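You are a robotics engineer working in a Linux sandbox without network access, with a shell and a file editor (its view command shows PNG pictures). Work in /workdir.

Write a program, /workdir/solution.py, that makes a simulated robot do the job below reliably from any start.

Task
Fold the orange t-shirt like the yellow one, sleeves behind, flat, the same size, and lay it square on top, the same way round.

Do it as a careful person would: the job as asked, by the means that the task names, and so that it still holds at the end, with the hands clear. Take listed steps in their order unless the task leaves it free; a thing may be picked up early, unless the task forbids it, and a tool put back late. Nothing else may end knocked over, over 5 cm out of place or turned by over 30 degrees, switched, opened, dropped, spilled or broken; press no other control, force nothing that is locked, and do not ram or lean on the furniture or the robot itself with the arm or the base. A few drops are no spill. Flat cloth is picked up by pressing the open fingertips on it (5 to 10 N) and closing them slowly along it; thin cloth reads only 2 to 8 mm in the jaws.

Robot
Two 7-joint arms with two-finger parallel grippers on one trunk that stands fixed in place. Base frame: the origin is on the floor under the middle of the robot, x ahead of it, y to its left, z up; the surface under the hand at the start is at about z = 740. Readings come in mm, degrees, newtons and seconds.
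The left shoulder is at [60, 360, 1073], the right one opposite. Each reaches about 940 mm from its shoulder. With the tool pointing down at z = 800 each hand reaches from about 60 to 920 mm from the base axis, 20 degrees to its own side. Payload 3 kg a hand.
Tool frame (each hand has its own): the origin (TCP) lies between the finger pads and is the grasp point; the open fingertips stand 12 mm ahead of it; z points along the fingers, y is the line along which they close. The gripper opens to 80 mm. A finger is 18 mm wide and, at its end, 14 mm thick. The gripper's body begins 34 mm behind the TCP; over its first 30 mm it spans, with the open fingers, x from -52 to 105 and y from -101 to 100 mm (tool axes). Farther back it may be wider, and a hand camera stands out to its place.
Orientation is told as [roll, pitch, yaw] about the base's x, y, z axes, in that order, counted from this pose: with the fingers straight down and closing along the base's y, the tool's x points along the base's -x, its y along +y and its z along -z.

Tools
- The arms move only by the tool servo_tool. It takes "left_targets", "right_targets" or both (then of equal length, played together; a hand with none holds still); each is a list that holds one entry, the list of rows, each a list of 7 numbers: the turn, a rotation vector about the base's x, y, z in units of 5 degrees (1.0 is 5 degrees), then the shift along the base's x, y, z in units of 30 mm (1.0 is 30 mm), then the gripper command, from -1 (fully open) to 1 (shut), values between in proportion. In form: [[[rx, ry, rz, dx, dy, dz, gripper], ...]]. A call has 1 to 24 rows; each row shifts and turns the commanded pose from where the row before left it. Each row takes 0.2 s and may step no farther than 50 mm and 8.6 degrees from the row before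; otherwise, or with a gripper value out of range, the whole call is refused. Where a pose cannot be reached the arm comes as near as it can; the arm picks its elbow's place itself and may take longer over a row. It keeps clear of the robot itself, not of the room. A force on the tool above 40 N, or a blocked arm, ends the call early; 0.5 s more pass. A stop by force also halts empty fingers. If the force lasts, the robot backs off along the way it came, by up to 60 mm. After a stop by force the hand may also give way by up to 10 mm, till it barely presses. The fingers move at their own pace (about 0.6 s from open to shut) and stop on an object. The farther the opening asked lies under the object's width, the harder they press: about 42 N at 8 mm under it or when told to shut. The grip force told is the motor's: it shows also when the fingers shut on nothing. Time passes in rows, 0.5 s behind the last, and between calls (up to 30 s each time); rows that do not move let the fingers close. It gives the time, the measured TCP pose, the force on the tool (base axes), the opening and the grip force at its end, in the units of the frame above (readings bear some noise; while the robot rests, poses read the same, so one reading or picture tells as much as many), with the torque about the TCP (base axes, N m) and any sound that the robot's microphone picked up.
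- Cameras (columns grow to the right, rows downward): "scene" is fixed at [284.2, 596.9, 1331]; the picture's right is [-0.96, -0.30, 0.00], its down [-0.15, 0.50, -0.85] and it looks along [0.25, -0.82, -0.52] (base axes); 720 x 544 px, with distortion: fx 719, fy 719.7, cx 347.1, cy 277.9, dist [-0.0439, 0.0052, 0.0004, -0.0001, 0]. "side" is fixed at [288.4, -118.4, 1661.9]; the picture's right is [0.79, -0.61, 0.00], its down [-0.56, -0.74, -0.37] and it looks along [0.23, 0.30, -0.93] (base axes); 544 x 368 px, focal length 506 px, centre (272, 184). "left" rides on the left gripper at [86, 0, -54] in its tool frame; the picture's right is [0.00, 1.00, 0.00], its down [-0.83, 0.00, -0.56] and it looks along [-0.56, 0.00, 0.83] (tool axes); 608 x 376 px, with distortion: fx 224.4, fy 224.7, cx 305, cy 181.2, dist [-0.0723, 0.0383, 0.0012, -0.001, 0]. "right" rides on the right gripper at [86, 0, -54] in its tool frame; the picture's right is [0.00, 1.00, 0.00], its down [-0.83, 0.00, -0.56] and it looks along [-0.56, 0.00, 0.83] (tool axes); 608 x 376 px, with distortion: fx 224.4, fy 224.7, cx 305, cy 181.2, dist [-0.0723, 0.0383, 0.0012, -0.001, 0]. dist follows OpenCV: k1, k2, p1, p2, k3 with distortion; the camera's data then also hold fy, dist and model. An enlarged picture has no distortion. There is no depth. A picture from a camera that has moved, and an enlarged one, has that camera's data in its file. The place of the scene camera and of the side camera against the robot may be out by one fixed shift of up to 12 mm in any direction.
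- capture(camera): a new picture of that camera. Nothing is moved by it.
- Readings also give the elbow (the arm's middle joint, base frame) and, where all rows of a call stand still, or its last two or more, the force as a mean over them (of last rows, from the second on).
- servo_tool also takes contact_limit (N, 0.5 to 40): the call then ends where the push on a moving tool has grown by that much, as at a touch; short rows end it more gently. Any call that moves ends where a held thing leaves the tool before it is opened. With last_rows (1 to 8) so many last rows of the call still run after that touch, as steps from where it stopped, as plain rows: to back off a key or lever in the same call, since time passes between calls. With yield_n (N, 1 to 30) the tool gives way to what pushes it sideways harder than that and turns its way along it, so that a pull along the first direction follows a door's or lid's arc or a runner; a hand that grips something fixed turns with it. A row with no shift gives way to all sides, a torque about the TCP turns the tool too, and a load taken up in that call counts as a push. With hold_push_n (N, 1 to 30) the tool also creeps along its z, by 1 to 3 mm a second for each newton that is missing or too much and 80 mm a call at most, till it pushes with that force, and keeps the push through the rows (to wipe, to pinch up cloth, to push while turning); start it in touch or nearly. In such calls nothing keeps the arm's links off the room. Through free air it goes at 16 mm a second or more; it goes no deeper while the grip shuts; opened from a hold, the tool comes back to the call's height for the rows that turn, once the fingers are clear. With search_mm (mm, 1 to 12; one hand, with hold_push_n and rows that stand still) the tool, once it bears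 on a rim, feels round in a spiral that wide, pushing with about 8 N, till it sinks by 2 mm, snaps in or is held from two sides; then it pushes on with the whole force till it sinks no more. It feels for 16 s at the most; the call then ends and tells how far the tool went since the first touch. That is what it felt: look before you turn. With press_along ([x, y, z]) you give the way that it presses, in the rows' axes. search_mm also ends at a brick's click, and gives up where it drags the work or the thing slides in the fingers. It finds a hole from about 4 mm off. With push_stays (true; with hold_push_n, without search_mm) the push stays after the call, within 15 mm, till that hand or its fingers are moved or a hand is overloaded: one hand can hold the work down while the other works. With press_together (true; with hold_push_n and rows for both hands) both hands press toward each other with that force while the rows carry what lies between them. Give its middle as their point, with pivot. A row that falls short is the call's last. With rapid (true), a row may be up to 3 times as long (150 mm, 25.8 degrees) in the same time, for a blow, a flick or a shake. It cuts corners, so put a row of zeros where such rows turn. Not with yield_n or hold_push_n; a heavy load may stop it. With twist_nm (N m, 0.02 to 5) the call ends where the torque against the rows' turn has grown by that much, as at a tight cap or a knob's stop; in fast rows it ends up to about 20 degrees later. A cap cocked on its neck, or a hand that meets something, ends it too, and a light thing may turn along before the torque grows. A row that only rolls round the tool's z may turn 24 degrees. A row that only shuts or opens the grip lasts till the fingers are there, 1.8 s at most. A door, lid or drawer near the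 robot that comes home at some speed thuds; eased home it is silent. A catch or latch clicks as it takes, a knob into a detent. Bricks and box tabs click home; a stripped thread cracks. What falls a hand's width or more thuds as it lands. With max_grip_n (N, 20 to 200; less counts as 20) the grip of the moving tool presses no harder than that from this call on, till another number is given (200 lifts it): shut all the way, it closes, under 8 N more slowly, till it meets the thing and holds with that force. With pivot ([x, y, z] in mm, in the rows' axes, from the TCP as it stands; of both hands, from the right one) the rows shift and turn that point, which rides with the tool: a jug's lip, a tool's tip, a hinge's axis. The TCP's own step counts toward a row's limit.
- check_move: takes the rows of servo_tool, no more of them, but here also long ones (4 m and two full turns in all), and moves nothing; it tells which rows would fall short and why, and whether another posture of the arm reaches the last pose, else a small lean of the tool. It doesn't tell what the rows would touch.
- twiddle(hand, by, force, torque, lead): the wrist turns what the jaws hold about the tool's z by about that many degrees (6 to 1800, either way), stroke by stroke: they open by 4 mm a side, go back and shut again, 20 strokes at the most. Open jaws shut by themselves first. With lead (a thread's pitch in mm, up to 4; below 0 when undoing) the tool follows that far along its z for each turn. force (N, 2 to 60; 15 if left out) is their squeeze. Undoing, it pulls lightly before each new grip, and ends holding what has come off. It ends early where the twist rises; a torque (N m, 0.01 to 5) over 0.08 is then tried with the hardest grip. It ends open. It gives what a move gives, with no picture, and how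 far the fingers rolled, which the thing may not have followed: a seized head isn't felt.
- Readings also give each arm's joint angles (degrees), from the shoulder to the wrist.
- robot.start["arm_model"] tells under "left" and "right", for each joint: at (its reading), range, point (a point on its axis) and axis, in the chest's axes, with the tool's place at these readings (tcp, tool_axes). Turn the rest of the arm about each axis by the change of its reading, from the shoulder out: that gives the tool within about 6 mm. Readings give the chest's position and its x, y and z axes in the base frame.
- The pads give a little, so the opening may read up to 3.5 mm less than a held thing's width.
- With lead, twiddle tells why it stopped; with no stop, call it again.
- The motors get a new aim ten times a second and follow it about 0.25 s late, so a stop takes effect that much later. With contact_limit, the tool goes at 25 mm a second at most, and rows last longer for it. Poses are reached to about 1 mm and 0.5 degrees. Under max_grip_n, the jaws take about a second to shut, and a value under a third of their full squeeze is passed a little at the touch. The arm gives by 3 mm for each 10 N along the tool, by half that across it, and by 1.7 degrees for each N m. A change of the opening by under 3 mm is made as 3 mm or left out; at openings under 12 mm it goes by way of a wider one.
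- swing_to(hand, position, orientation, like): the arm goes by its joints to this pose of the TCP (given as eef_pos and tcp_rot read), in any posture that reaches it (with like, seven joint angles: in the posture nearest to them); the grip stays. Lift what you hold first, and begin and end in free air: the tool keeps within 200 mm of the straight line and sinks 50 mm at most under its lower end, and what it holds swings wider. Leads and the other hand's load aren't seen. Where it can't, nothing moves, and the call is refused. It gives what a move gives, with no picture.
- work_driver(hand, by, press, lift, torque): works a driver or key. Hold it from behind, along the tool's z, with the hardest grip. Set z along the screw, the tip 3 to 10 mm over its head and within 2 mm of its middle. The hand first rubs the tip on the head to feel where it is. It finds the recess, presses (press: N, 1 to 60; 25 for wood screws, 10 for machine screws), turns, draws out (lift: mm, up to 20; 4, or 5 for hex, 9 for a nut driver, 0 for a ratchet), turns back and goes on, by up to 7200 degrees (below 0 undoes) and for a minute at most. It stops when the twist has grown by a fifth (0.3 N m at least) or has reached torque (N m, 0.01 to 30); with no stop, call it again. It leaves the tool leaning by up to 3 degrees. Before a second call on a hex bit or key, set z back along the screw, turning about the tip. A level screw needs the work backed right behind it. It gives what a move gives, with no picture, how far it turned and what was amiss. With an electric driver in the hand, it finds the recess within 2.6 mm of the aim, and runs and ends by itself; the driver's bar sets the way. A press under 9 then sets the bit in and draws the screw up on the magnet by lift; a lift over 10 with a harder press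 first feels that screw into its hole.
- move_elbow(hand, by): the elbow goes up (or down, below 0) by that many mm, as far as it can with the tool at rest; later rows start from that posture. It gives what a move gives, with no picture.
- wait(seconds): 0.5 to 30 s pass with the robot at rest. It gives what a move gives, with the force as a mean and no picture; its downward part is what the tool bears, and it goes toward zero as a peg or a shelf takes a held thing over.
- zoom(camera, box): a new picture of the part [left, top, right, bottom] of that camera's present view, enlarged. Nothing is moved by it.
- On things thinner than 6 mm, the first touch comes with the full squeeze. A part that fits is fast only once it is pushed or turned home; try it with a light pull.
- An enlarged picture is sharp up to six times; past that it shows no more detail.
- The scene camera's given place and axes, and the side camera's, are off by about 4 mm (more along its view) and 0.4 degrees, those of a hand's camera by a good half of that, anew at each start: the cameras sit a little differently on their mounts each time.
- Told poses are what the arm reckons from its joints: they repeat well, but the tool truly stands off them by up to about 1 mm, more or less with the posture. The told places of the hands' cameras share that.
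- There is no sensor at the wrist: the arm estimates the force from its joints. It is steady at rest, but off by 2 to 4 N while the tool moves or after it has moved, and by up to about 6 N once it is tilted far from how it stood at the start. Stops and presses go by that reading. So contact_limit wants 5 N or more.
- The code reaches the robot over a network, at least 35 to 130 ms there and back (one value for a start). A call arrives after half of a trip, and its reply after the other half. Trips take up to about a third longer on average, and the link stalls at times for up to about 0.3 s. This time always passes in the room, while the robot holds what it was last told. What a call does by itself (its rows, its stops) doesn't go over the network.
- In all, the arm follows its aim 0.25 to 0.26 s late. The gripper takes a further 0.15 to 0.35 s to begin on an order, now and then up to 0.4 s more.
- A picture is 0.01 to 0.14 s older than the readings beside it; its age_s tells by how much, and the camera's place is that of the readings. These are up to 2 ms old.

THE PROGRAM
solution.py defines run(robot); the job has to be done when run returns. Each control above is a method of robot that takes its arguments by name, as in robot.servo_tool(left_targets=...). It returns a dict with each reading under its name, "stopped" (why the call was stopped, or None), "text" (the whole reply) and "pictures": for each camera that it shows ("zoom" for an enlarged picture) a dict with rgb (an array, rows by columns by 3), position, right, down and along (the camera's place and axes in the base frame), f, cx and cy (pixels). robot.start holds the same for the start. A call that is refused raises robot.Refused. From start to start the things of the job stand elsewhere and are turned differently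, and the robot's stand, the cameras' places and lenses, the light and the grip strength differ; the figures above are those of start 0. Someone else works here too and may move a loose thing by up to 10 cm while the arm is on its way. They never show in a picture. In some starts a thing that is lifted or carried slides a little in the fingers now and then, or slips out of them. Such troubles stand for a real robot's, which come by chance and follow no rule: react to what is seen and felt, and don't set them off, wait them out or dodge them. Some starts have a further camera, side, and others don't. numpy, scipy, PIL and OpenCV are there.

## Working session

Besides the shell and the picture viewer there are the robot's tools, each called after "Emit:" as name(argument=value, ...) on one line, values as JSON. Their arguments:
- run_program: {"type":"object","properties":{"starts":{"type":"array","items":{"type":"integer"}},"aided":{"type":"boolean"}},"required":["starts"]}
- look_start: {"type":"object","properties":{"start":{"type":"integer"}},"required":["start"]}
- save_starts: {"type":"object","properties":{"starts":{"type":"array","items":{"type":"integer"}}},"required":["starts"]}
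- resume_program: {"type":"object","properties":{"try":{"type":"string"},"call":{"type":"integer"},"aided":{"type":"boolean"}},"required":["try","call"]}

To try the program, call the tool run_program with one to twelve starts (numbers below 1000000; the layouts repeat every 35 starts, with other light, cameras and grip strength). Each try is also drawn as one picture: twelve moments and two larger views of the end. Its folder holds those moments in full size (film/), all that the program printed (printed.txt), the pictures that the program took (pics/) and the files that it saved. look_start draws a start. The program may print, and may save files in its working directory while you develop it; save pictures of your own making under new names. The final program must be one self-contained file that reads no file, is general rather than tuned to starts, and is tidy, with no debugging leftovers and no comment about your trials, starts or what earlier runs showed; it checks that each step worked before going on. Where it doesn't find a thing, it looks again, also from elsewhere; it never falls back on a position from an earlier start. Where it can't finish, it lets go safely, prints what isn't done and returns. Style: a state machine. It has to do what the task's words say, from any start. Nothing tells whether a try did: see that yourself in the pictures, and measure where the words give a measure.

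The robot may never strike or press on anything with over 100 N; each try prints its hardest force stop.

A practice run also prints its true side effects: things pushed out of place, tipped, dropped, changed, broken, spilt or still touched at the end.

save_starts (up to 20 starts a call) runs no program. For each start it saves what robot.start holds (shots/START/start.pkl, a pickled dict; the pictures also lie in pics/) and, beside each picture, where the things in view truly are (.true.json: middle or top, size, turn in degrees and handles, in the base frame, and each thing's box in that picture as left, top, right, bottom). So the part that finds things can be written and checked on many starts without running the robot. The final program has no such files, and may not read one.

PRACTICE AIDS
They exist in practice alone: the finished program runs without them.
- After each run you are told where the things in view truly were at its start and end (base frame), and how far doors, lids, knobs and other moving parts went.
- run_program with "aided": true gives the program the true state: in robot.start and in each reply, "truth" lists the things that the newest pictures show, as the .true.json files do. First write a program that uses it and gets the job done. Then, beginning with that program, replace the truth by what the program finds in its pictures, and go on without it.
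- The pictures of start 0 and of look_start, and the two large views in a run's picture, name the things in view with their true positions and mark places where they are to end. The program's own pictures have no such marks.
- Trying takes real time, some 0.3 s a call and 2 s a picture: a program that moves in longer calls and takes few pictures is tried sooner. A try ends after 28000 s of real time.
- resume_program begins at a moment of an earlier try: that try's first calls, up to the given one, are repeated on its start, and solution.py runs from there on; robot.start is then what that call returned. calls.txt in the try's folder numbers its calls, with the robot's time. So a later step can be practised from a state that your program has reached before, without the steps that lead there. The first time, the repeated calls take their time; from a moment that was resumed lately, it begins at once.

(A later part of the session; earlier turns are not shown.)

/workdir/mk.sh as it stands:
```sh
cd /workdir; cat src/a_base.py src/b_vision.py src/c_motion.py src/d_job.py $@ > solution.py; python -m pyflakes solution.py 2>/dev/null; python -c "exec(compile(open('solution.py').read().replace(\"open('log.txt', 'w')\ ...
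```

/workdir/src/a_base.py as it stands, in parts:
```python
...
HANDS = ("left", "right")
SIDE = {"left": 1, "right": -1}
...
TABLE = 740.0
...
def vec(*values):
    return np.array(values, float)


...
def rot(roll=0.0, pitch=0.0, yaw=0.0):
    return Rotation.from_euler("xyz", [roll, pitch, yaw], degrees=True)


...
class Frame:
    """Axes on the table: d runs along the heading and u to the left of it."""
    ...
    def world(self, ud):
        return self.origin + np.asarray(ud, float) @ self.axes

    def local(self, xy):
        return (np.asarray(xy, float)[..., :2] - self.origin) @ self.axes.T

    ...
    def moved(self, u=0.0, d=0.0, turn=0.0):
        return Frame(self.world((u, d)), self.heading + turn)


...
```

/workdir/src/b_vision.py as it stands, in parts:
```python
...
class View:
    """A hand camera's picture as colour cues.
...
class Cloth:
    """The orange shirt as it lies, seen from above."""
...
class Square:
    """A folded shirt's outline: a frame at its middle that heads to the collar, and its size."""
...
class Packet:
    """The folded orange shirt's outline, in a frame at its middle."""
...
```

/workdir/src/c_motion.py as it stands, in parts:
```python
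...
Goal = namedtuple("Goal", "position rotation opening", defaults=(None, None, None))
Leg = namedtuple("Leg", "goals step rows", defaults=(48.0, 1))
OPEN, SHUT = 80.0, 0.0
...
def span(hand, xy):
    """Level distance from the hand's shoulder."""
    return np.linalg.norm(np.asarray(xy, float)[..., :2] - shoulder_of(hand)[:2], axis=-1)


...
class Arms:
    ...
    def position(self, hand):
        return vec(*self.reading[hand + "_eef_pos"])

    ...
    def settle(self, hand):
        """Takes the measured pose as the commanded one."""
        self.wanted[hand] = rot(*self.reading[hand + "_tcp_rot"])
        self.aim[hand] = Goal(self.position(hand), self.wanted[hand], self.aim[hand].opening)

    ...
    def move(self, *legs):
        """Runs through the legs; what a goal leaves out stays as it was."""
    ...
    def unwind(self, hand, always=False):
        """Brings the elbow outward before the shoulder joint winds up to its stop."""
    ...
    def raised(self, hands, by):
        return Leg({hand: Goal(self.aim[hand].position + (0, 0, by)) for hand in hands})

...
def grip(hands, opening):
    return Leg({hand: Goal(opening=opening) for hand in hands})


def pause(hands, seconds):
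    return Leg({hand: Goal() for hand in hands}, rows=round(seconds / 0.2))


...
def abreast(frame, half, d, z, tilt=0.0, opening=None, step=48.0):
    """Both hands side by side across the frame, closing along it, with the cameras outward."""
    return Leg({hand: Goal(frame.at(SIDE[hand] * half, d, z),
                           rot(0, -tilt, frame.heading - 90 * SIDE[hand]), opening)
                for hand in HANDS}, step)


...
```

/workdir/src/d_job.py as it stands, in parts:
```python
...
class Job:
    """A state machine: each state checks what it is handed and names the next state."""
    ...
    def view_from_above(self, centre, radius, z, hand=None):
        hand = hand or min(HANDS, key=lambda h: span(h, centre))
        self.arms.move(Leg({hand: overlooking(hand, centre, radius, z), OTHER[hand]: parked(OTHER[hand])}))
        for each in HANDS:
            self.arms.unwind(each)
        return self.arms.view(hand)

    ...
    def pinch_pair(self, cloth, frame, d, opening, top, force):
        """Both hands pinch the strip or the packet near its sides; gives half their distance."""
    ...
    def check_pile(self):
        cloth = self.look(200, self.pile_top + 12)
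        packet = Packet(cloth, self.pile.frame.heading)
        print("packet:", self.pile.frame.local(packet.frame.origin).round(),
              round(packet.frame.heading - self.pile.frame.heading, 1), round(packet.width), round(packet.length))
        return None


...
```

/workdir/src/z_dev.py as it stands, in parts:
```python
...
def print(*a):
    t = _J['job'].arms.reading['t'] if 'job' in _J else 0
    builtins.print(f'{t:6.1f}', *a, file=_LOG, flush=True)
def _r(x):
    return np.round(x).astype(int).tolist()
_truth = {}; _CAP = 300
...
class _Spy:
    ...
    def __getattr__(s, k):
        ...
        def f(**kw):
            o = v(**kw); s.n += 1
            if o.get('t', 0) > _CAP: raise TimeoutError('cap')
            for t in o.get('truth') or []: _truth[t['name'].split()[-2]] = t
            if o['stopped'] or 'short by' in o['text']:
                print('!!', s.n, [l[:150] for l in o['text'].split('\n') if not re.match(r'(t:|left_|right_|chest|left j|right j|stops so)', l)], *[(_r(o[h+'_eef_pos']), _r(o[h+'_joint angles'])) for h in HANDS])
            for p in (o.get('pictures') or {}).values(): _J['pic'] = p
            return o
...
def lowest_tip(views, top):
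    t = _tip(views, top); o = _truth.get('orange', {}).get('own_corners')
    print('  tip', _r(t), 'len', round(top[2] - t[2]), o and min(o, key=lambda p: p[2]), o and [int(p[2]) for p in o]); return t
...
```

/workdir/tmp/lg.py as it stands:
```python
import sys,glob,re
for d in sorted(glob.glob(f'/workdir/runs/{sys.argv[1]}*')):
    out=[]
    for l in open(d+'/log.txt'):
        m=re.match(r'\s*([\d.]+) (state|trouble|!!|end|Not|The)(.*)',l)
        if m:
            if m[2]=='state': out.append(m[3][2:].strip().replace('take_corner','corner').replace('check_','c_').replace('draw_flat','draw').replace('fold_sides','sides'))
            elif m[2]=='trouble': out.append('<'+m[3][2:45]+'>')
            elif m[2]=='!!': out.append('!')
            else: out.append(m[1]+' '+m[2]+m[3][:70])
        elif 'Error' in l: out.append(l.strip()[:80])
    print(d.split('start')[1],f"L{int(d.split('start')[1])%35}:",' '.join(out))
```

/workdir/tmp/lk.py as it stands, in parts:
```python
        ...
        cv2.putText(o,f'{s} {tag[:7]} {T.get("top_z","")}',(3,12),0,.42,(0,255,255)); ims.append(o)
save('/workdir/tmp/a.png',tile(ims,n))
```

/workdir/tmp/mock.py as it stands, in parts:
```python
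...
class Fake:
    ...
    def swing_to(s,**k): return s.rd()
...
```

View /workdir/runs/017_start469/film/10_188s.png

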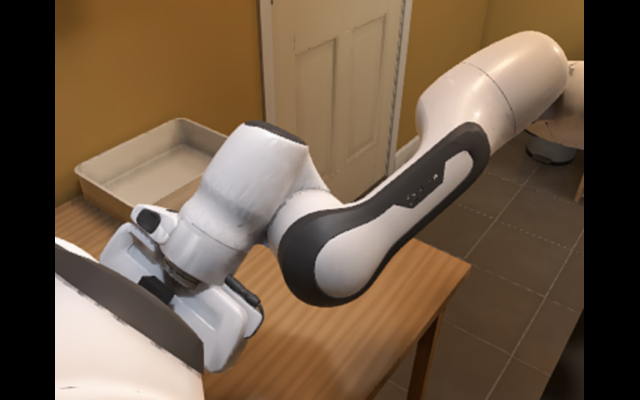

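```bash
cd /workdir; python - <<'E'
import pickle
L=pickle.load(open('runs/017_start463/looks.pkl','rb'))
for l in L[-2:]: print(l[0], l[2])
E
cat > tmp/e2.py <<'E'

_CAP = 900
def _show(job, tag):
    T = _truth['orange']; f = job.pile.frame if tag == 'pile' else job._pf
    print(tag, 'top', T['top_z'], 'corners', [_r(f.local(p)) + [int(p[2])] for p in T['own_corners']])
def _exp(robot):
    job = Job(robot); _J['job'] = job; arms = job.arms
    for t in robot.start.get('truth') or []: _truth[t['name'].split()[-2]] = t
    class T:
        def read(s, f, xy): return np.full(np.shape(xy)[:-1], 300.0)
    job.table = T(); job.pile = Square.__new__(Square)
    job.pile.frame, job.pile.width, job.pile.length, job.pile_top = Frame(*PILE), 189, 225, 778
    view = View(robot.start['pictures']['left' if 'left' in robot.start['pictures'] else 'right'])
    cloth = Cloth(view, vec(*_truth['orange']['centre'][:2]), TABLE + 14); packet = Packet(cloth, 0); job._pf = packet.frame
    _show(job, 'table')
    frame = packet.frame.moved(d=-packet.length / 2)
    half = job.pinch_pair(None, frame, INSET, OPENING, TABLE + 16, FORCE)
    hanging = packet.length - INSET + 5
    pile, top = job.pile.frame, job.pile_top
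    arms.move(abreast(frame, half, INSET + 25, TABLE + 120, 18), abreast(frame, half, INSET + 130, top + hanging + 45, 18))
    arms.floor = top
    def over(d, z, step=48.0):
        leg = abreast(pile, half, d, z, 18, step=step)
        leg.goals["right"] = leg.goals["right"]._replace(rotation=rot(0, -26, pile.heading + 90))
        return leg
    far = max((d for d in range(-40, FAR + 5, 5) if span("right", pile.world((-half, d))) < 905), default=-40)
    arms.move(over(far - 40, top + hanging + 30), over(far, top + hanging + 15), pause(HANDS, 0.6))
    arms.view('left'); _show(job, 'pile'); print('far', far, _r(arms.position('left')), _r(arms.position('right')))
    end = -job.pile.length / 2 + END
    LAY(arms, over, end, top)
    arms.move(arms.raised(HANDS, 70))
    arms.floor = TABLE
    arms.move(Leg({"right": Goal(arms.aim["right"].position + (0, -200, 80))}))
    job.shirt_at = pile.origin
    job.check_pile(); _show(job, 'pile')
def run(robot):
    try: _exp(_Spy(robot))
    except Exception: print(traceback.format_exc())
PILE = (430, 457), 1.3
INSET, OPENING, FORCE, FAR, END = 35, 50, 12, 140, 47
def LAY(arms, over, end, top):
    arms.move(over(end + 8, top + 44, 30), over(end, top + 34), grip(HANDS, 30))
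E
cat > tmp/x.sh <<'E'
# x.sh exp "extra python"
cd /workdir; (cat src/z_dev.py tmp/$1.py; echo "$2") > tmp/tail.py; sh mk.sh tmp/tail.py
E
sh tmp/x.sh e2 "INSET, OPENING, FORCE, FAR, END = 14, 44, 10, 130, 18"
```

```text
carry {'name': 'orange t-shirt', 'centre': [548.0, 80.0, 753.0], 'corners': [[631.0, 181.0, 749.0], [450.0, 160.0, 762.0], [456.0, -22.0, 755.0], [670.0, 8.0, 745.0]], 'top_z': 780.0, 'own_corners': [[635.0, 121.0, 755.0], [629.0, 45.0, 752.0], [587.0, 129.0, 764.0], [569.0, 81.0, 744.0]], 'lies_open': 0.28, 'neck': [657.0, 92.0, 743.0]}
check_pile {'name': 'orange t-shirt', 'centre': [428.0, 461.0, 795.0], 'corners': [[525.0, 546.0, 793.0], [333.0, 534.0, 793.0], [345.0, 367.0, 784.0], [542.0, 376.0, 792.0]], 'top_z': 822.0, 'own_corners': [[523.0, 492.0, 795.0], [504.0, 427.0, 790.0], [472.0, 506.0, 796.0], [456.0, 454.0, 791.0]], 'lies_open': 0.26, 'neck': [530.0, 474.0, 794.0]}
```

Emit:
resume_program(try="017_start463", call=98, aided=true)

```text
start 463: the program ran to its end; ended at 210 s after 14 calls; force stops 1, the hardest at 40 N; side effects: none; picture: runs/019_start463/film.png
truly, at the start (base frame, mm): orange t-shirt middle [485.0, 56.0, 768.0], its own corners (two of the hem, then the upper outer ends) [[480.0, 99.0, 742.0], [480.0, 28.0, 741.0], [547.0, 88.0, 751.0], [503.0, 133.0, 741.0]], the middle of its top edge [510.0, 116.0, 754.0], 20% lying open; folded yellow t-shirt middle [429.0, 457.0, 771.0], turned -89.0 degrees; folded green t-shirt middle [440.0, 449.0, 750.0], turned -91.0 degrees; washing basket middle [895.0, -5.0, 780.0], turned -90.0 degrees
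truly, at the end (base frame, mm): orange t-shirt middle [418.0, 458.0, 795.0], its own corners (two of the hem, then the upper outer ends) [[513.0, 492.0, 801.0], [502.0, 426.0, 786.0], [466.0, 502.0, 802.0], [456.0, 458.0, 787.0]], the middle of its top edge [522.0, 473.0, 791.0], 28% lying open; folded yellow t-shirt middle [429.0, 457.0, 771.0], turned -89.0 degrees; folded green t-shirt middle [440.0, 449.0, 750.0], turned -91.0 degrees
```

```bash
cd /workdir; cut -c1-420 runs/019_start463/log.txt; python tmp/lk.py 019 check_pile 4 0.8 160
```

```text
 178.0   packet [200, 226] 0.94 3.8
 178.0 table top 780.0 corners [[35, 75, 755], [-40, 64, 752], [46, 28, 764], [0, 7, 744]]
 188.9   pinch call 6 l[460, 147, 760] F9.8 w6.6 q[2, 28, 28, 143, 54, 3, -114] r[469, 1, 762] F8.6 w5.4 q[15, 35, 24, 131, 16, 6, -76]
 195.0 pile top 1026.0 corners [[16, 131, 811], [-29, 145, 827], [34, 139, 869], [-3, 110, 873]]
 195.0 far 130 [558, 531, 1010] [562, 388, 1011]
 209.5   look check_pile call 14 area 40772 up  top 815.0
 209.5   packet [208, 221] 0.93 2.9
 209.5 packet: [ 2. -0.] 1.6 208 221
 209.5 pile top 815.0 corners [[33, 84, 801], [-33, 71, 786], [44, 37, 802], [0, 26, 787]]
```

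View /workdir/tmp/a.png

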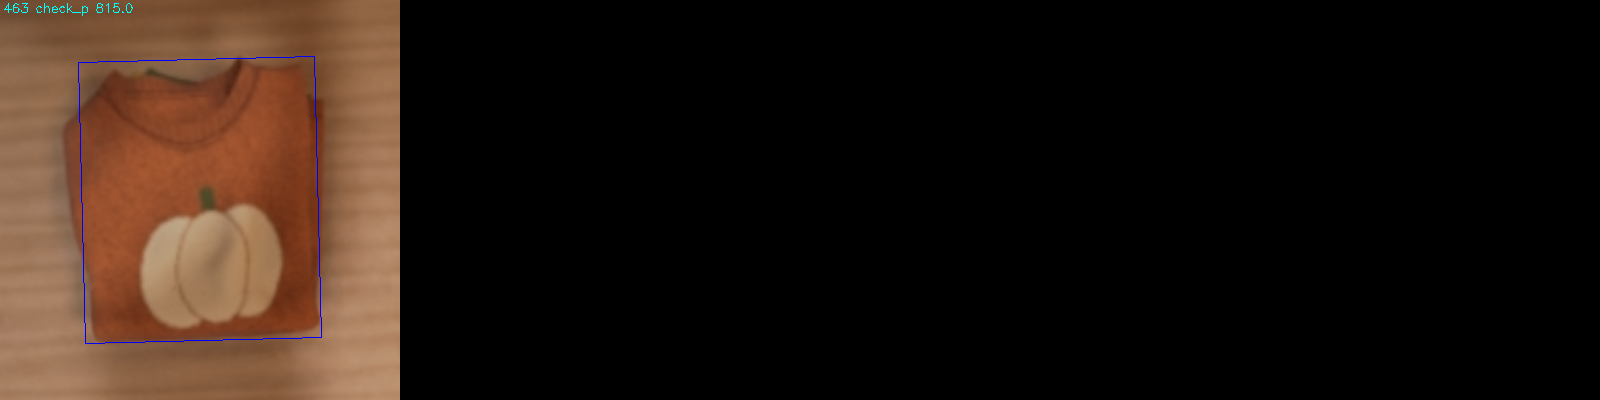

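```bash
cd /workdir; sh tmp/x.sh e2 "INSET, OPENING, FORCE, FAR, END = 14, 44, 10, 75, 18"; sed -i 's/tile(ims,n))/tile(ims,min(n,len(ims))))/' tmp/lk.py
```

```text
(no output)
```

Emit:
resume_program(try="017_start463", call=98, aided=true)

```text
start 463: the program ran to its end; ended at 206 s after 14 calls; force stops 0; side effects: none; picture: runs/020_start463/film.png
truly, at the start (base frame, mm): orange t-shirt middle [485.0, 56.0, 768.0], its own corners (two of the hem, then the upper outer ends) [[480.0, 99.0, 742.0], [480.0, 28.0, 741.0], [547.0, 88.0, 751.0], [503.0, 133.0, 741.0]], the middle of its top edge [510.0, 116.0, 754.0], 20% lying open; folded yellow t-shirt middle [429.0, 457.0, 771.0], turned -89.0 degrees; folded green t-shirt middle [440.0, 449.0, 750.0], turned -91.0 degrees; washing basket middle [895.0, -5.0, 780.0], turned -90.0 degrees
truly, at the end (base frame, mm): orange t-shirt middle [410.0, 458.0, 796.0], its own corners (two of the hem, then the upper outer ends) [[499.0, 483.0, 787.0], [470.0, 426.0, 784.0], [457.0, 505.0, 808.0], [450.0, 455.0, 797.0]], the middle of its top edge [513.0, 470.0, 784.0], 28% lying open; folded yellow t-shirt middle [429.0, 457.0, 771.0], turned -89.0 degrees; folded green t-shirt middle [440.0, 449.0, 750.0], turned -91.0 degrees
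```

```bash
cd /workdir; cut -c1-420 runs/020_start463/log.txt; python tmp/lk.py 020 check_pile 4 0.8 160
```

```text
 178.0   packet [199, 226] 0.94 3.8
 178.0 table top 780.0 corners [[36, 75, 755], [-39, 64, 752], [47, 28, 764], [1, 7, 744]]
 189.1   pinch call 6 l[460, 145, 760] F8.8 w8.3 q[2, 28, 28, 143, 53, 4, -113] r[469, 0, 762] F5.9 w5.1 q[16, 35, 24, 132, 16, 6, -76]
 194.5 pile top 1022.0 corners [[21, 100, 813], [-29, 69, 817], [45, 94, 867], [-2, 72, 868]]
 194.5 far 75 [504, 530, 1009] [506, 386, 1011]
 206.3   look check_pile call 14 area 39184 up  top 820.0
 206.3   packet [199, 222] 0.93 5.6
 206.3 packet: [ 3. -9.] 4.3 199 222
 206.3 pile top 820.0 corners [[24, 70, 787], [-32, 39, 784], [47, 28, 808], [-2, 20, 797]]
```

View /workdir/tmp/a.png

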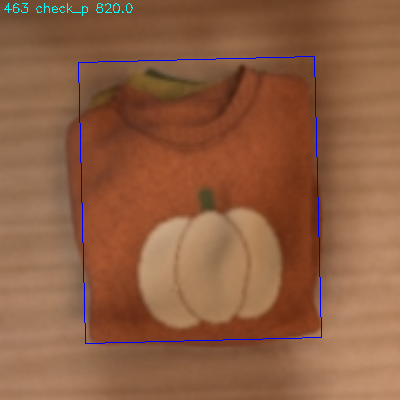

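```bash
cd /workdir; for s in 468 460; do echo == $s; grep -n -A14 'state: turn_over' runs/017_start$s/log.txt | head -24 | cut -c1-330; done; python tmp/lg.py 017
```

```text
== 468
27: 157.7 state: turn_over
28- 157.7   packet [185, 435] 0.97 0.6
29- 163.9 !! 86 ['left hand out of reach, approached as far as the arm can: row 1 (row 1: joint 1 at its end (1 is at the shoulder); short by 8.0 mm and 0.0 degrees)'] ([264, 77, 814], [165, -18, -109, 168, 42, -10, -79]) ([269, -71, 809], [16, 13, 46, 155, 102, 0, -133])
30- 165.0 !! 87 ['left hand out of reach, approached as far as the arm can: row 1 (row 1: joint 1 at its end (1 is at the shoulder); short by 38.0 mm and 1.0 degrees)'] ([263, 77, 814], [165, -18, -109, 168, 42, -10, -79]) ([266, -72, 775], [33, 20, 26, 148, 125, 2, -158])
31- 165.9 !! 88 ['left hand out of reach, approached as far as the arm can: row 1 (row 1: joint 1 at its end (1 is at the shoulder); short by 46.0 mm and 2.0 degrees)'] ([263, 77, 814], [165, -18, -109, 168, 42, -10, -79]) ([266, -71, 767], [36, 21, 23, 147, 127, 3, -161])
32- 167.0 !! 89 ['left hand out of reach, approached as far as the arm can: row 1 (row 1: joint 1 at its end (1 is at the shoulder); short by 28.0 mm and 1.0 degrees)'] ([262, 77, 814], [164, -18, -109, 168, 42, -10, -79]) ([266, -72, 763], [38, 22, 21, 147, 130, 3, -164])
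33- 168.0 !! 90 ['left hand out of reach, approached as far as the arm can: row 1 (row 1: joint 1 at its end (1 is at the shoulder); short by 28.0 mm and 1.0 degrees)'] ([263, 77, 814], [165, -18, -109, 168, 42, -10, -79]) ([266, -72, 761], [39, 22, 20, 146, 130, 3, -164])
34- 168.9 !! 91 ['left hand out of reach, approached as far as the arm can: row 1 (row 1: joint 1 at its end (1 is at the shoulder); short by 28.0 mm and 1.0 degrees)'] ([263, 77, 814], [165, -18, -109, 168, 42, -10, -79]) ([266, -72, 760], [39, 22, 19, 146, 131, 4, -165])
35- 169.7 !! 92 ['left hand out of reach, approached as far as the arm can: row 1 (row 1: joint 1 at its end (1 is at the shoulder); short by 28.0 mm and 1.0 degrees)'] ([263, 77, 814], [165, -18, -109, 168, 41, -10, -79]) ([266, -71, 759], [39, 22, 20, 146, 130, 4, -164])
36- 170.7 !! 93 ['left hand out of reach, approached as far as the arm can: row 1 (row 1: joint 1 at its end (1 is at the shoulder); short by 28.0 mm and 1.0 degrees)'] ([263, 77, 814], [164, -18, -109, 168, 41, -10, -79]) ([266, -72, 759], [39, 22, 19, 146, 130, 4, -164])
37- 171.7 !! 94 ['left hand out of reach, approached as far as the arm can: row 1 (row 1: joint 1 at its end (1 is at the shoulder); short by 28.0 mm and 1.0 degrees)'] ([262, 78, 814], [164, -18, -108, 168, 41, -10, -79]) ([266, -72, 758], [40, 22, 19, 146, 131, 4, -165])
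38- 172.6 !! 95 ['left hand out of reach, approached as far as the arm can: row 1 (row 1: joint 1 at its end (1 is at the shoulder); short by 27.0 mm and 1.0 degrees)'] ([263, 79, 813], [164, -19, -109, 168, 41, -10, -79]) ([266, -72, 758], [40, 22, 19, 146, 131, 4, -165])
39- 173.6 !! 96 ['left hand out of reach, approached as far as the arm can: row 1 (row 1: joint 1 at its end (1 is at the shoulder); short by 27.0 mm and 1.0 degrees)'] ([263, 80, 813], [164, -19, -109, 168, 41, -10, -79]) ([266, -72, 758], [39, 22, 20, 146, 130, 3, -164])
40- 174.5 !! 97 ['left hand out of reach, approached as far as the arm can: row 1 (row 1: joint 1 at its end (1 is at the shoulder); short by 26.0 mm and 1.0 degrees)'] ([264, 81, 812], [164, -19, -109, 168, 41, -10, -79]) ([266, -72, 758], [40, 22, 19, 146, 131, 4, -165])
41- 175.7 !! 98 ['left hand out of reach, approached as far as the arm can: row 1 (row 1: joint 1 at its end (1 is at the shoulder); short by 27.0 mm and 1.0 degrees)'] ([264, 82, 812], [164, -19, -109, 168, 41, -10, -79]) ([266, -72, 758], [40, 22, 19, 146, 131, 4, -165])
--
43: 179.3 state: turn_over
44- 182.4   look turn_over call 101 area 73000   top 778.0
45- 182.4   packet [186, 437] 0.96 0.6
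46- 188.4 !! 106 ['left hand out of reach, approached as far as the arm can: row 1 (row 1: joint 1 at its end (1 is at the shoulder); short by 9.0 mm and 0.0 degrees)'] ([265, 75, 817], [165, -14, -121, 170, -6, -9, -42]) ([267, -71, 806], [14, 15, 48, 154, 108, -2, -139])
47- 189.8 !! 107 ['left hand out of reach, approached as far as the arm can: row 1 (row 1: joint 1 at its end (1 is at the shoulder); short by 40.0 mm and 1.0 degrees)'] ([265, 75, 817], [165, -14, -120, 171, -3, -9, -44]) ([267, -73, 775], [34, 20, 26, 148, 127, 2, -160])
48- 190.7 !! 108 ['left hand out of reach, approached as far as the arm can: row 1 (row 1: joint 1 at its end (1 is at the shoulder); short by 25.0 mm and 1.0 degrees)'] ([265, 75, 817], [165, -14, -120, 171, -2, -9, -44]) ([267, -73, 772], [34, 20, 25, 148, 127, 2, -161])
49- 191.4 !! 109 ['left hand out of reach, approached as far as the arm can: row 1 (row 1: joint 1 at its end (1 is at the shoulder); short by 25.0 mm and 1.0 degrees)'] ([265, 75, 817], [165, -14, -120, 171, -2, -9, -44]) ([267, -73, 769], [36, 21, 23, 147, 128, 2, -162])
50- 192.2 !! 110 ['left hand out of reach, approached as far as the arm can: row 1 (row 1: joint 1 at its end (1 is at the shoulder); short by 25.0 mm and 1.0 degrees)'] ([265, 75, 817], [165, -14, -120, 171, -2, -9, -44]) ([267, -73, 768], [35, 21, 24, 147, 127, 3, -161])
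== 460
455 L0: begin pick_up corner lay_out draw pick_up corner change_hands corner lay_out draw ! <stopped in row 4 (left hand): the force on > draw <there is no cloth in the fingers> draw c_flat draw c_flat draw pick_up corner change_hands corner if o.get('t', 0) > _CAP: raise TimeoutError('cap') TimeoutError: cap 297.2 end real 2075
457 L2: begin pick_up corner lay_out draw c_flat sides ! <stopped in row 3 (left hand): the force on > sides ! <stopped in row 3 (left hand): the force on > sides ! <stopped in row 3 (left hand): the force on > sides ! <stopped in row 3 (left hand): the force on > sides ! <stopped in row 4 (left hand): the force on > pick_up corner lay_out draw c_flat sides turn_over carry if o.get('t', 0) > _CAP: raise TimeoutError('cap') TimeoutError: cap 298.6 end real 1768
460 L5: begin pick_up corner lay_out draw pick_up corner change_hands corner lay_out draw c_flat draw c_flat draw ! <stopped in row 1 (left hand): the force on > draw ! <stopped in row 1 (left hand): the force on > draw ! <stopped in row 1 (right hand): the force on> pick_up corner if o.get('t', 0) > _CAP: raise TimeoutError('cap') TimeoutError: cap 296.3 end real 1979
463 L8: begin pick_up corner lay_out draw c_flat sides turn_over ! <stopped in row 19 (right hand): the force o> turn_over carry c_pile 207.3 The orange t-shirt lies folded on the pile. 207.3 end real 1563
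464 L9: begin pick_up corner lay_out draw pick_up corner change_hands corner lay_out draw c_flat draw pick_up corner change_hands corner lay_out ! <stopped in row 12 (right hand): the held th> pick_up corner change_hands corner if o.get('t', 0) > _CAP: raise TimeoutError('cap') TimeoutError: cap 299.5 end real 2382
468 L13: begin pick_up corner lay_out draw c_flat sides <there is no cloth in the fingers> sides turn_over ! ! ! ! ! ! ! ! ! ! ! ! ! <a place is out of reach> turn_over ! ! ! ! ! ! ! ! ! ! ! ! ! <a place is out of reach> turn_over ! ! ! ! ! ! ! ! ! ! ! ! ! <a place is out of reach> turn_over ! ! ! ! ! ! ! ! ! ! ! ! ! <a place is out of reach> turn_over ! ! ! ! ! ! ! ! ! ! ! ! ! <a place is out of reach> pick_up if o.get('t', 0) > _CAP: raise TimeoutError('cap') TimeoutError: cap 298.1 end real 1778
469 L14: begin pick_up corner lay_out draw c_flat sides turn_over carry c_pile 202.3 The orange t-shirt lies folded on the pile. 202.3 end real 1671
475 L20: begin pick_up corner lay_out draw pick_up corner change_hands corner lay_out draw c_flat draw c_flat draw c_flat draw <there is no room for the hand> draw <there is no room for the hand> pick_up corner change_hands corner if o.get('t', 0) > _CAP: raise TimeoutError('cap') TimeoutError: cap 299.6 end real 2187
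478 L23: begin pick_up corner lay_out draw c_flat draw c_flat draw c_flat draw c_flat draw c_flat pick_up corner change_hands corner lay_out draw if o.get('t', 0) > _CAP: raise TimeoutError('cap') TimeoutError: cap 299.0 end real 2182
481 L26: begin pick_up corner lay_out draw c_flat draw <there is no room for the hand> draw <there is no room for the hand> draw <there is no room for the hand> draw <there is no room for the hand> pick_up <there is no room for the hand> pick_up <there is no room for the hand> pick_up <there is no room for the hand> pick_up <there is no room for the hand> 178.3 Not done: the orange t-shirt is not folded on the pile; pick_up failed 5  178.3 end real 820
482 L27: begin pick_up corner lay_out draw pick_up corner change_hands corner lay_out draw c_flat draw c_flat draw pick_up corner change_hands corner lay_out draw c_flat draw if o.get('t', 0) > _CAP: raise TimeoutError('cap') TimeoutError: cap 299.3 end real 2327
483 L28: begin pick_up corner lay_out draw c_flat draw c_flat draw <there is no room for the hand> draw <there is no room for the hand> draw <there is no room for the hand> pick_up <there is no cloth in the fingers> pick_up <there is no cloth in the fingers> pick_up <there is no room for the hand> pick_up <there is no room for the hand> 208.8 Not done: the orange t-shirt is not folded on the pile; pick_up failed 5  208.8 end real 1081
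```

```bash
cd /workdir; python - <<'E'
import pickle
s=pickle.load(open('shots/13/start.pkl','rb'))
print([j['range'] for j in s['arm_model']['left']['joints']] if 'joints' in s['arm_model']['left'] else s['arm_model']['left'])
E
cat > tmp/e3.py <<'E'

_CAP = 900
def _exp(robot):
    s = int(os.getcwd().split('start')[1]); job = Job(robot); _J['job'] = job; arms = job.arms; k = s // 35
    arms.move(Leg({hand: Goal((540, 260 * SIDE[hand], 1150), rot(0, 10), OPEN) for hand in HANDS}))
    for hand in HANDS: arms.unwind(hand, always=True)
    q = lambda tag: print(tag, *[_r(arms.reading[h + '_joint angles']) for h in HANDS])
    for y, heading in ((0, 0), (110, -15), (-110, 15)):
        frame = Frame((236, y), heading); print('---', y, heading, 'variant', k)
        try:
            job.view_from_above(frame.world((0, 215)), 280, 746)
            arms.move(abreast(frame, 130, 28, 908, 18, 44), abreast(frame, 70, 28, 890, 18), abreast(frame, 70, 28, 890 if k == 2 else 835, 18)); q('hover')
            if k:
                for hand in HANDS: arms.unwind(hand, always=True)
                q('swung')
            arms.move(abreast(frame, 70, 28, 775, 18)); q('down')
            arms.move(abreast(frame, 70, 100, 900, 18)); q('arc')
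        except Trouble as t:
            print('trouble', t); arms.move(arms.raised(HANDS, 150))
def run(robot):
    try: _exp(_Spy(robot))
    except Exception: print(traceback.format_exc())
E
sh tmp/x.sh e3 ""
```

```text
{'at': [7.4, -18.46, 4.98, 149.45, 2.03, 49.0, 10.83], 'range': [[-164.0, 164.0], [-99.0, 99.0], [-164.0, 164.0], [6.0, 174.0], [-164.0, 164.0], [-33.0, 179.0], [-209.0, 119.0]], 'point': [[60.0, 360.0, 0.0], [60.0, 360.0, 0.0], [-39.2, 372.9, 299.7], [37.2, 355.7, 325.8], [374.4, 288.7, 135.8], [374.4, 288.7, 135.8], [460.8, 272.3, 28.8]], 'axis': [[0.0, 0.0, -1.0], [0.1287, 0.9917, 0.0], [0.314, -0.0408, -0.9486], [0.2098, 0.9774, 0.0275], [-0.7411, 0.1407, 0.6565], [0.1871, 0.9823, 0.0008], [0.0005, -0.0009, 1.0]], 'slides': [False, False, False, False, False, False, False], 'tcp': [460.7, 272.4, -71.2], 'tool_axes': [[-1.0, -0.0007, 0.0005], [-0.0007, 1.0, 0.0009], [-0.0005, 0.0009, -1.0]]}
```

Emit:
run_program(starts=[13,48,83], aided=true)

```text
start 13: the program ran to its end; ended at 44 s after 21 calls; force stops 0; side effects: none; picture: runs/021_start13/film.png
truly, at the start (base frame, mm): orange t-shirt middle [434.0, 33.0, 768.0], its own corners (two of the hem, then the upper outer ends) [[452.0, 72.0, 742.0], [415.0, 12.0, 741.0], [503.0, 29.0, 751.0], [489.0, 90.0, 741.0]], the middle of its top edge [486.0, 72.0, 754.0], 19% lying open; folded yellow t-shirt middle [380.0, 409.0, 771.0], turned -76.0 degrees; folded green t-shirt middle [393.0, 410.0, 750.0], turned -78.0 degrees
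truly, at the end (base frame, mm): orange t-shirt middle [434.0, 33.0, 768.0], its own corners (two of the hem, then the upper outer ends) [[452.0, 72.0, 742.0], [415.0, 12.0, 741.0], [503.0, 29.0, 751.0], [489.0, 90.0, 741.0]], the middle of its top edge [486.0, 72.0, 754.0], 19% lying open; folded yellow t-shirt middle [380.0, 409.0, 771.0], turned -76.0 degrees

start 48: the program ran to its end; ended at 52 s after 26 calls; force stops 0; side effects: none; picture: runs/021_start48/film.png
truly, at the start (base frame, mm): orange t-shirt middle [434.0, 33.0, 768.0], its own corners (two of the hem, then the upper outer ends) [[452.0, 72.0, 742.0], [415.0, 12.0, 741.0], [503.0, 29.0, 751.0], [489.0, 90.0, 741.0]], the middle of its top edge [486.0, 72.0, 754.0], 19% lying open; folded yellow t-shirt middle [380.0, 409.0, 771.0], turned -76.0 degrees; folded green t-shirt middle [393.0, 410.0, 750.0], turned -78.0 degrees
truly, at the end (base frame, mm): orange t-shirt middle [434.0, 33.0, 768.0], its own corners (two of the hem, then the upper outer ends) [[452.0, 72.0, 742.0], [415.0, 12.0, 741.0], [503.0, 29.0, 751.0], [489.0, 90.0, 741.0]], the middle of its top edge [486.0, 72.0, 754.0], 19% lying open; folded yellow t-shirt middle [380.0, 409.0, 771.0], turned -76.0 degrees

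start 83: the program ran to its end; ended at 54 s after 26 calls; force stops 0; side effects: none; picture: runs/021_start83/film.png
truly, at the start (base frame, mm): orange t-shirt middle [434.0, 33.0, 768.0], its own corners (two of the hem, then the upper outer ends) [[452.0, 72.0, 742.0], [415.0, 12.0, 741.0], [503.0, 29.0, 751.0], [489.0, 90.0, 741.0]], the middle of its top edge [486.0, 72.0, 754.0], 19% lying open; folded yellow t-shirt middle [380.0, 409.0, 771.0], turned -76.0 degrees; folded green t-shirt middle [393.0, 410.0, 750.0], turned -78.0 degrees
truly, at the end (base frame, mm): orange t-shirt middle [434.0, 33.0, 768.0], its own corners (two of the hem, then the upper outer ends) [[452.0, 72.0, 742.0], [415.0, 12.0, 741.0], [503.0, 29.0, 751.0], [489.0, 90.0, 741.0]], the middle of its top edge [486.0, 72.0, 754.0], 19% lying open; folded yellow t-shirt middle [380.0, 409.0, 771.0], turned -76.0 degrees
```

```bash
cd /workdir; for s in 13 48 83; do cut -c1-130 runs/021_start$s/log.txt | uniq -w 12 | awk '!/!!/ || c++<3'; done
```

```text
   4.4 --- 0 0 variant 0
  12.1 hover [152, -15, -94, 168, 43, -6, -78] [32, 2, 32, 161, 86, 6, -111]
  12.1 !! 7 ['left hand out of reach, approached as far as the arm can: row 1 (row 1: joint 1 at its end (1 is at the shoulder); s
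  12.9 !! 8 ['left hand out of reach, approached as far as the arm can: row 1 (row 1: joint 1 at its end (1 is at the shoulder); s
  13.8 trouble a place is out of reach
  16.0 --- 110 -15 variant 0
  24.8 hover [67, -8, -32, 169, 34, 27, -103] [43, 11, 19, 159, -3, -7, -10]
  25.8 down [73, 11, -28, 163, 84, 23, -142] [53, 24, 10, 156, 0, -17, -13]
  27.7 arc [60, -16, -30, 166, 22, 25, -94] [-22, -3, 82, 154, 39, 11, -51]
  27.7 --- -110 15 variant 0
  41.5 hover [-39, -28, 117, 148, 94, 22, -81] [14, -6, 24, 168, 46, 31, -111]
  42.4 down [-48, -40, 127, 144, 110, 27, -92] [16, 11, 27, 164, 76, 14, -139]
  44.0 arc [-30, -22, 93, 150, 71, 26, -73] [12, -14, 22, 164, 46, 32, -111]
   4.3 --- 0 0 variant 1
  12.2 hover [152, -15, -94, 168, 43, -6, -78] [32, 3, 33, 161, 86, 6, -111]
  12.2 swung [152, -15, -94, 168, 43, -6, -78] [32, 3, 33, 161, 86, 6, -111]
  12.2 !! 7 ['left hand out of reach, approached as far as the arm can: row 1 (row 1: joint 1 at its end (1 is at the shoulder); s
  13.4 !! 8 ['left hand out of reach, approached as far as the arm can: row 1 (row 1: joint 1 at its end (1 is at the shoulder); s
  14.3 trouble a place is out of reach
  16.4 --- 110 -15 variant 1
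  25.4 hover [77, -9, -43, 170, 30, 26, -100] [42, 12, 21, 159, 0, -7, -13]
  28.9 swung [77, -9, -43, 170, 30, 26, -100] [-33, 76, 79, 150, -107, 60, 47]
  30.3 down [88, 14, -42, 163, 87, 27, -143] [-29, 79, 69, 147, -116, 57, 49]
  31.6 arc [65, -17, -35, 166, 18, 24, -91] [-43, 74, 89, 149, -92, 61, 33]
  31.6 --- -110 15 variant 1
  44.2 hover [-34, -33, 112, 149, 96, 27, -80] [-3, -8, 43, 168, 49, 33, -114]
  49.7 swung [-33, 77, 79, 150, -107, 60, 47] [-3, -8, 43, 168, 49, 33, -114]
  51.0 down [-29, 79, 69, 147, -116, 57, 50] [-4, 14, 46, 165, 69, 9, -134]
  52.4 arc [-43, 74, 89, 149, -93, 61, 33] [-6, -18, 42, 163, 53, 36, -116]
   4.5 --- 0 0 variant 2
  10.4 hover [28, -15, 33, 167, 58, 20, -83] [27, -15, 35, 167, 59, 20, -83]
  10.4 swung [28, -15, 33, 167, 58, 20, -83] [27, -15, 35, 167, 59, 20, -83]
  10.4 !! 7 ['left hand out of reach, approached as far as the arm can: row 2 (row 2: joint 1 at its end (1 is at the shoulder); s
  14.4 !! 8 ['left hand out of reach, approached as far as the arm can: row 1 (row 1: joint 1 at its end (1 is at the shoulder); s
  15.3 trouble a place is out of reach
  17.4 --- 110 -15 variant 2
  26.2 hover [68, -25, -41, 171, 2, 36, -78] [17, -1, 53, 159, 31, 4, -35]
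  30.1 swung [68, -25, -41, 171, 2, 36, -78] [-36, 78, 88, 152, -99, 66, 44]
  32.2 down [103, 18, -55, 163, 88, 32, -143] [-30, 82, 70, 147, -117, 59, 49]
  34.0 arc [70, -18, -42, 166, 13, 24, -88] [-44, 77, 89, 149, -94, 63, 32]
  34.0 --- -110 15 variant 2
  46.2 hover [-20, -16, 95, 154, 68, 17, -62] [-3, -25, 42, 168, 48, 49, -110]
  50.9 swung [-36, 79, 88, 152, -99, 67, 43] [-3, -25, 42, 168, 48, 49, -110]
  52.4 down [-31, 82, 70, 148, -118, 60, 48] [-5, 14, 46, 165, 67, 9, -133]
  54.0 arc [-44, 78, 89, 149, -94, 64, 33] [-7, -18, 42, 162, 53, 37, -116]
```

```bash
cd /workdir; cat > tmp/e3.py <<'E'

_CAP = 900
def _exp(robot):
    s = int(os.getcwd().split('start')[1]); job = Job(robot); _J['job'] = job; arms = job.arms; k = s // 35
    arms.move(Leg({hand: Goal((540, 260 * SIDE[hand], 1150), rot(0, 10), OPEN) for hand in HANDS}))
    for hand in HANDS: arms.unwind(hand, always=True)
    q = lambda tag: print(tag, *[_r(arms.reading[h + '_joint angles']) for h in HANDS], _r(arms.reading['left_elbow']))
    def swing(hand, like):
        try:
            arms.reading = robot.swing_to(hand=hand, position=arms.reading[hand + "_eef_pos"], orientation=arms.reading[hand + "_tcp_rot"], like=like); arms.settle(hand)
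        except robot.Refused as e: print('refused', hand, str(e)[:150])
    for x, y, heading in ((236, 0, 0), (236, 50, -8), (236, -50, 8), (265, 0, 0)):
        frame = Frame((x, y), heading); print('---', x, y, heading, 'variant', k)
        try:
            job.view_from_above(frame.world((0, 215)), 280, 746)
            if k in (1, 2):
                arms.move(abreast(frame, 150, 130 if k == 1 else 28, 940, 18, 44)); q('way')
                for hand in HANDS: swing(hand, [-35, 70, 80, 140, -100, 65, 45])
                q('swung')
            if k == 3:
                arms.move(abreast(frame, 130, 130, 908, 18, 44)); q('way')
                for hand in HANDS: arms.reading = robot.move_elbow(hand=hand, by=-200)
                q('elbow')
            arms.move(abreast(frame, 130, 28, 908, 18, 44), abreast(frame, 70, 28, 890, 18), abreast(frame, 70, 28, 835, 18)); q('hover')
            arms.move(abreast(frame, 70, 28, 770, 18)); q('down')
            arms.move(abreast(frame, 70, 100, 900, 18), abreast(frame, 70, 300, 900, 18), abreast(frame, 70, 400, 850, 18)); q('arc')
        except Trouble as t:
            print('trouble', t); arms.move(arms.raised(HANDS, 150))
def run(robot):
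    try: _exp(_Spy(robot))
    except Exception: print(traceback.format_exc())
E
sh tmp/x.sh e3 ""
```

```text
(no output)
```

Emit:
run_program(starts=[13,48,83,118])

```text
start 13: the program ran to its end; ended at 53 s after 39 calls; force stops 0; side effects: none; picture: runs/022_start13/film.png
truly, at the start (base frame, mm): orange t-shirt middle [434.0, 33.0, 768.0], its own corners (two of the hem, then the upper outer ends) [[452.0, 72.0, 742.0], [415.0, 12.0, 741.0], [503.0, 29.0, 751.0], [489.0, 90.0, 741.0]], the middle of its top edge [486.0, 72.0, 754.0], 19% lying open; folded yellow t-shirt middle [380.0, 409.0, 771.0], turned -76.0 degrees; folded green t-shirt middle [393.0, 410.0, 750.0], turned -78.0 degrees
truly, at the end (base frame, mm): orange t-shirt middle [434.0, 33.0, 768.0], its own corners (two of the hem, then the upper outer ends) [[452.0, 72.0, 742.0], [415.0, 12.0, 741.0], [503.0, 29.0, 751.0], [489.0, 90.0, 741.0]], the middle of its top edge [486.0, 72.0, 754.0], 19% lying open; washing basket middle [895.0, -55.0, 780.0], turned -90.0 degrees; folded yellow t-shirt middle [380.0, 409.0, 771.0], turned -76.0 degrees

start 48: the program ran to its end; ended at 105 s after 37 calls; force stops 0; side effects: none; picture: runs/022_start48/film.png
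truly, at the start (base frame, mm): orange t-shirt middle [434.0, 33.0, 768.0], its own corners (two of the hem, then the upper outer ends) [[452.0, 72.0, 742.0], [415.0, 12.0, 741.0], [503.0, 29.0, 751.0], [489.0, 90.0, 741.0]], the middle of its top edge [486.0, 72.0, 754.0], 19% lying open; folded yellow t-shirt middle [380.0, 409.0, 771.0], turned -76.0 degrees; folded green t-shirt middle [393.0, 410.0, 750.0], turned -78.0 degrees
truly, at the end (base frame, mm): orange t-shirt middle [434.0, 33.0, 768.0], its own corners (two of the hem, then the upper outer ends) [[452.0, 72.0, 742.0], [415.0, 12.0, 741.0], [503.0, 29.0, 751.0], [489.0, 90.0, 741.0]], the middle of its top edge [486.0, 72.0, 754.0], 19% lying open; washing basket middle [895.0, -55.0, 780.0], turned -90.0 degrees; folded green t-shirt middle [393.0, 410.0, 750.0], turned -78.0 degrees; folded yellow t-shirt middle [380.0, 409.0, 771.0], turned -76.0 degrees

start 83: the program ran to its end; ended at 61 s after 45 calls; force stops 0; side effects: none; picture: runs/022_start83/film.png
truly, at the start (base frame, mm): orange t-shirt middle [434.0, 33.0, 768.0], its own corners (two of the hem, then the upper outer ends) [[452.0, 72.0, 742.0], [415.0, 12.0, 741.0], [503.0, 29.0, 751.0], [489.0, 90.0, 741.0]], the middle of its top edge [486.0, 72.0, 754.0], 19% lying open; folded yellow t-shirt middle [380.0, 409.0, 771.0], turned -76.0 degrees; folded green t-shirt middle [393.0, 410.0, 750.0], turned -78.0 degrees
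truly, at the end (base frame, mm): orange t-shirt middle [434.0, 33.0, 768.0], its own corners (two of the hem, then the upper outer ends) [[452.0, 72.0, 742.0], [415.0, 12.0, 741.0], [503.0, 29.0, 751.0], [489.0, 90.0, 741.0]], the middle of its top edge [486.0, 72.0, 754.0], 19% lying open; washing basket middle [895.0, -55.0, 780.0], turned -90.0 degrees; folded yellow t-shirt middle [380.0, 409.0, 771.0], turned -76.0 degrees

start 118: the program ran to its end; ended at 101 s after 37 calls; force stops 0; side effects: none; picture: runs/022_start118/film.png
truly, at the start (base frame, mm): orange t-shirt middle [434.0, 33.0, 768.0], its own corners (two of the hem, then the upper outer ends) [[452.0, 72.0, 742.0], [415.0, 12.0, 741.0], [503.0, 29.0, 751.0], [489.0, 90.0, 741.0]], the middle of its top edge [486.0, 72.0, 754.0], 19% lying open; folded yellow t-shirt middle [380.0, 409.0, 771.0], turned -76.0 degrees; folded green t-shirt middle [393.0, 410.0, 750.0], turned -78.0 degrees; washing basket middle [895.0, -55.0, 780.0], turned -90.0 degrees
truly, at the end (base frame, mm): orange t-shirt middle [434.0, 33.0, 768.0], its own corners (two of the hem, then the upper outer ends) [[452.0, 72.0, 742.0], [415.0, 12.0, 741.0], [503.0, 29.0, 751.0], [489.0, 90.0, 741.0]], the middle of its top edge [486.0, 72.0, 754.0], 19% lying open; folded yellow t-shirt middle [380.0, 409.0, 771.0], turned -76.0 degrees; folded green t-shirt middle [393.0, 410.0, 750.0], turned -78.0 degrees
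```

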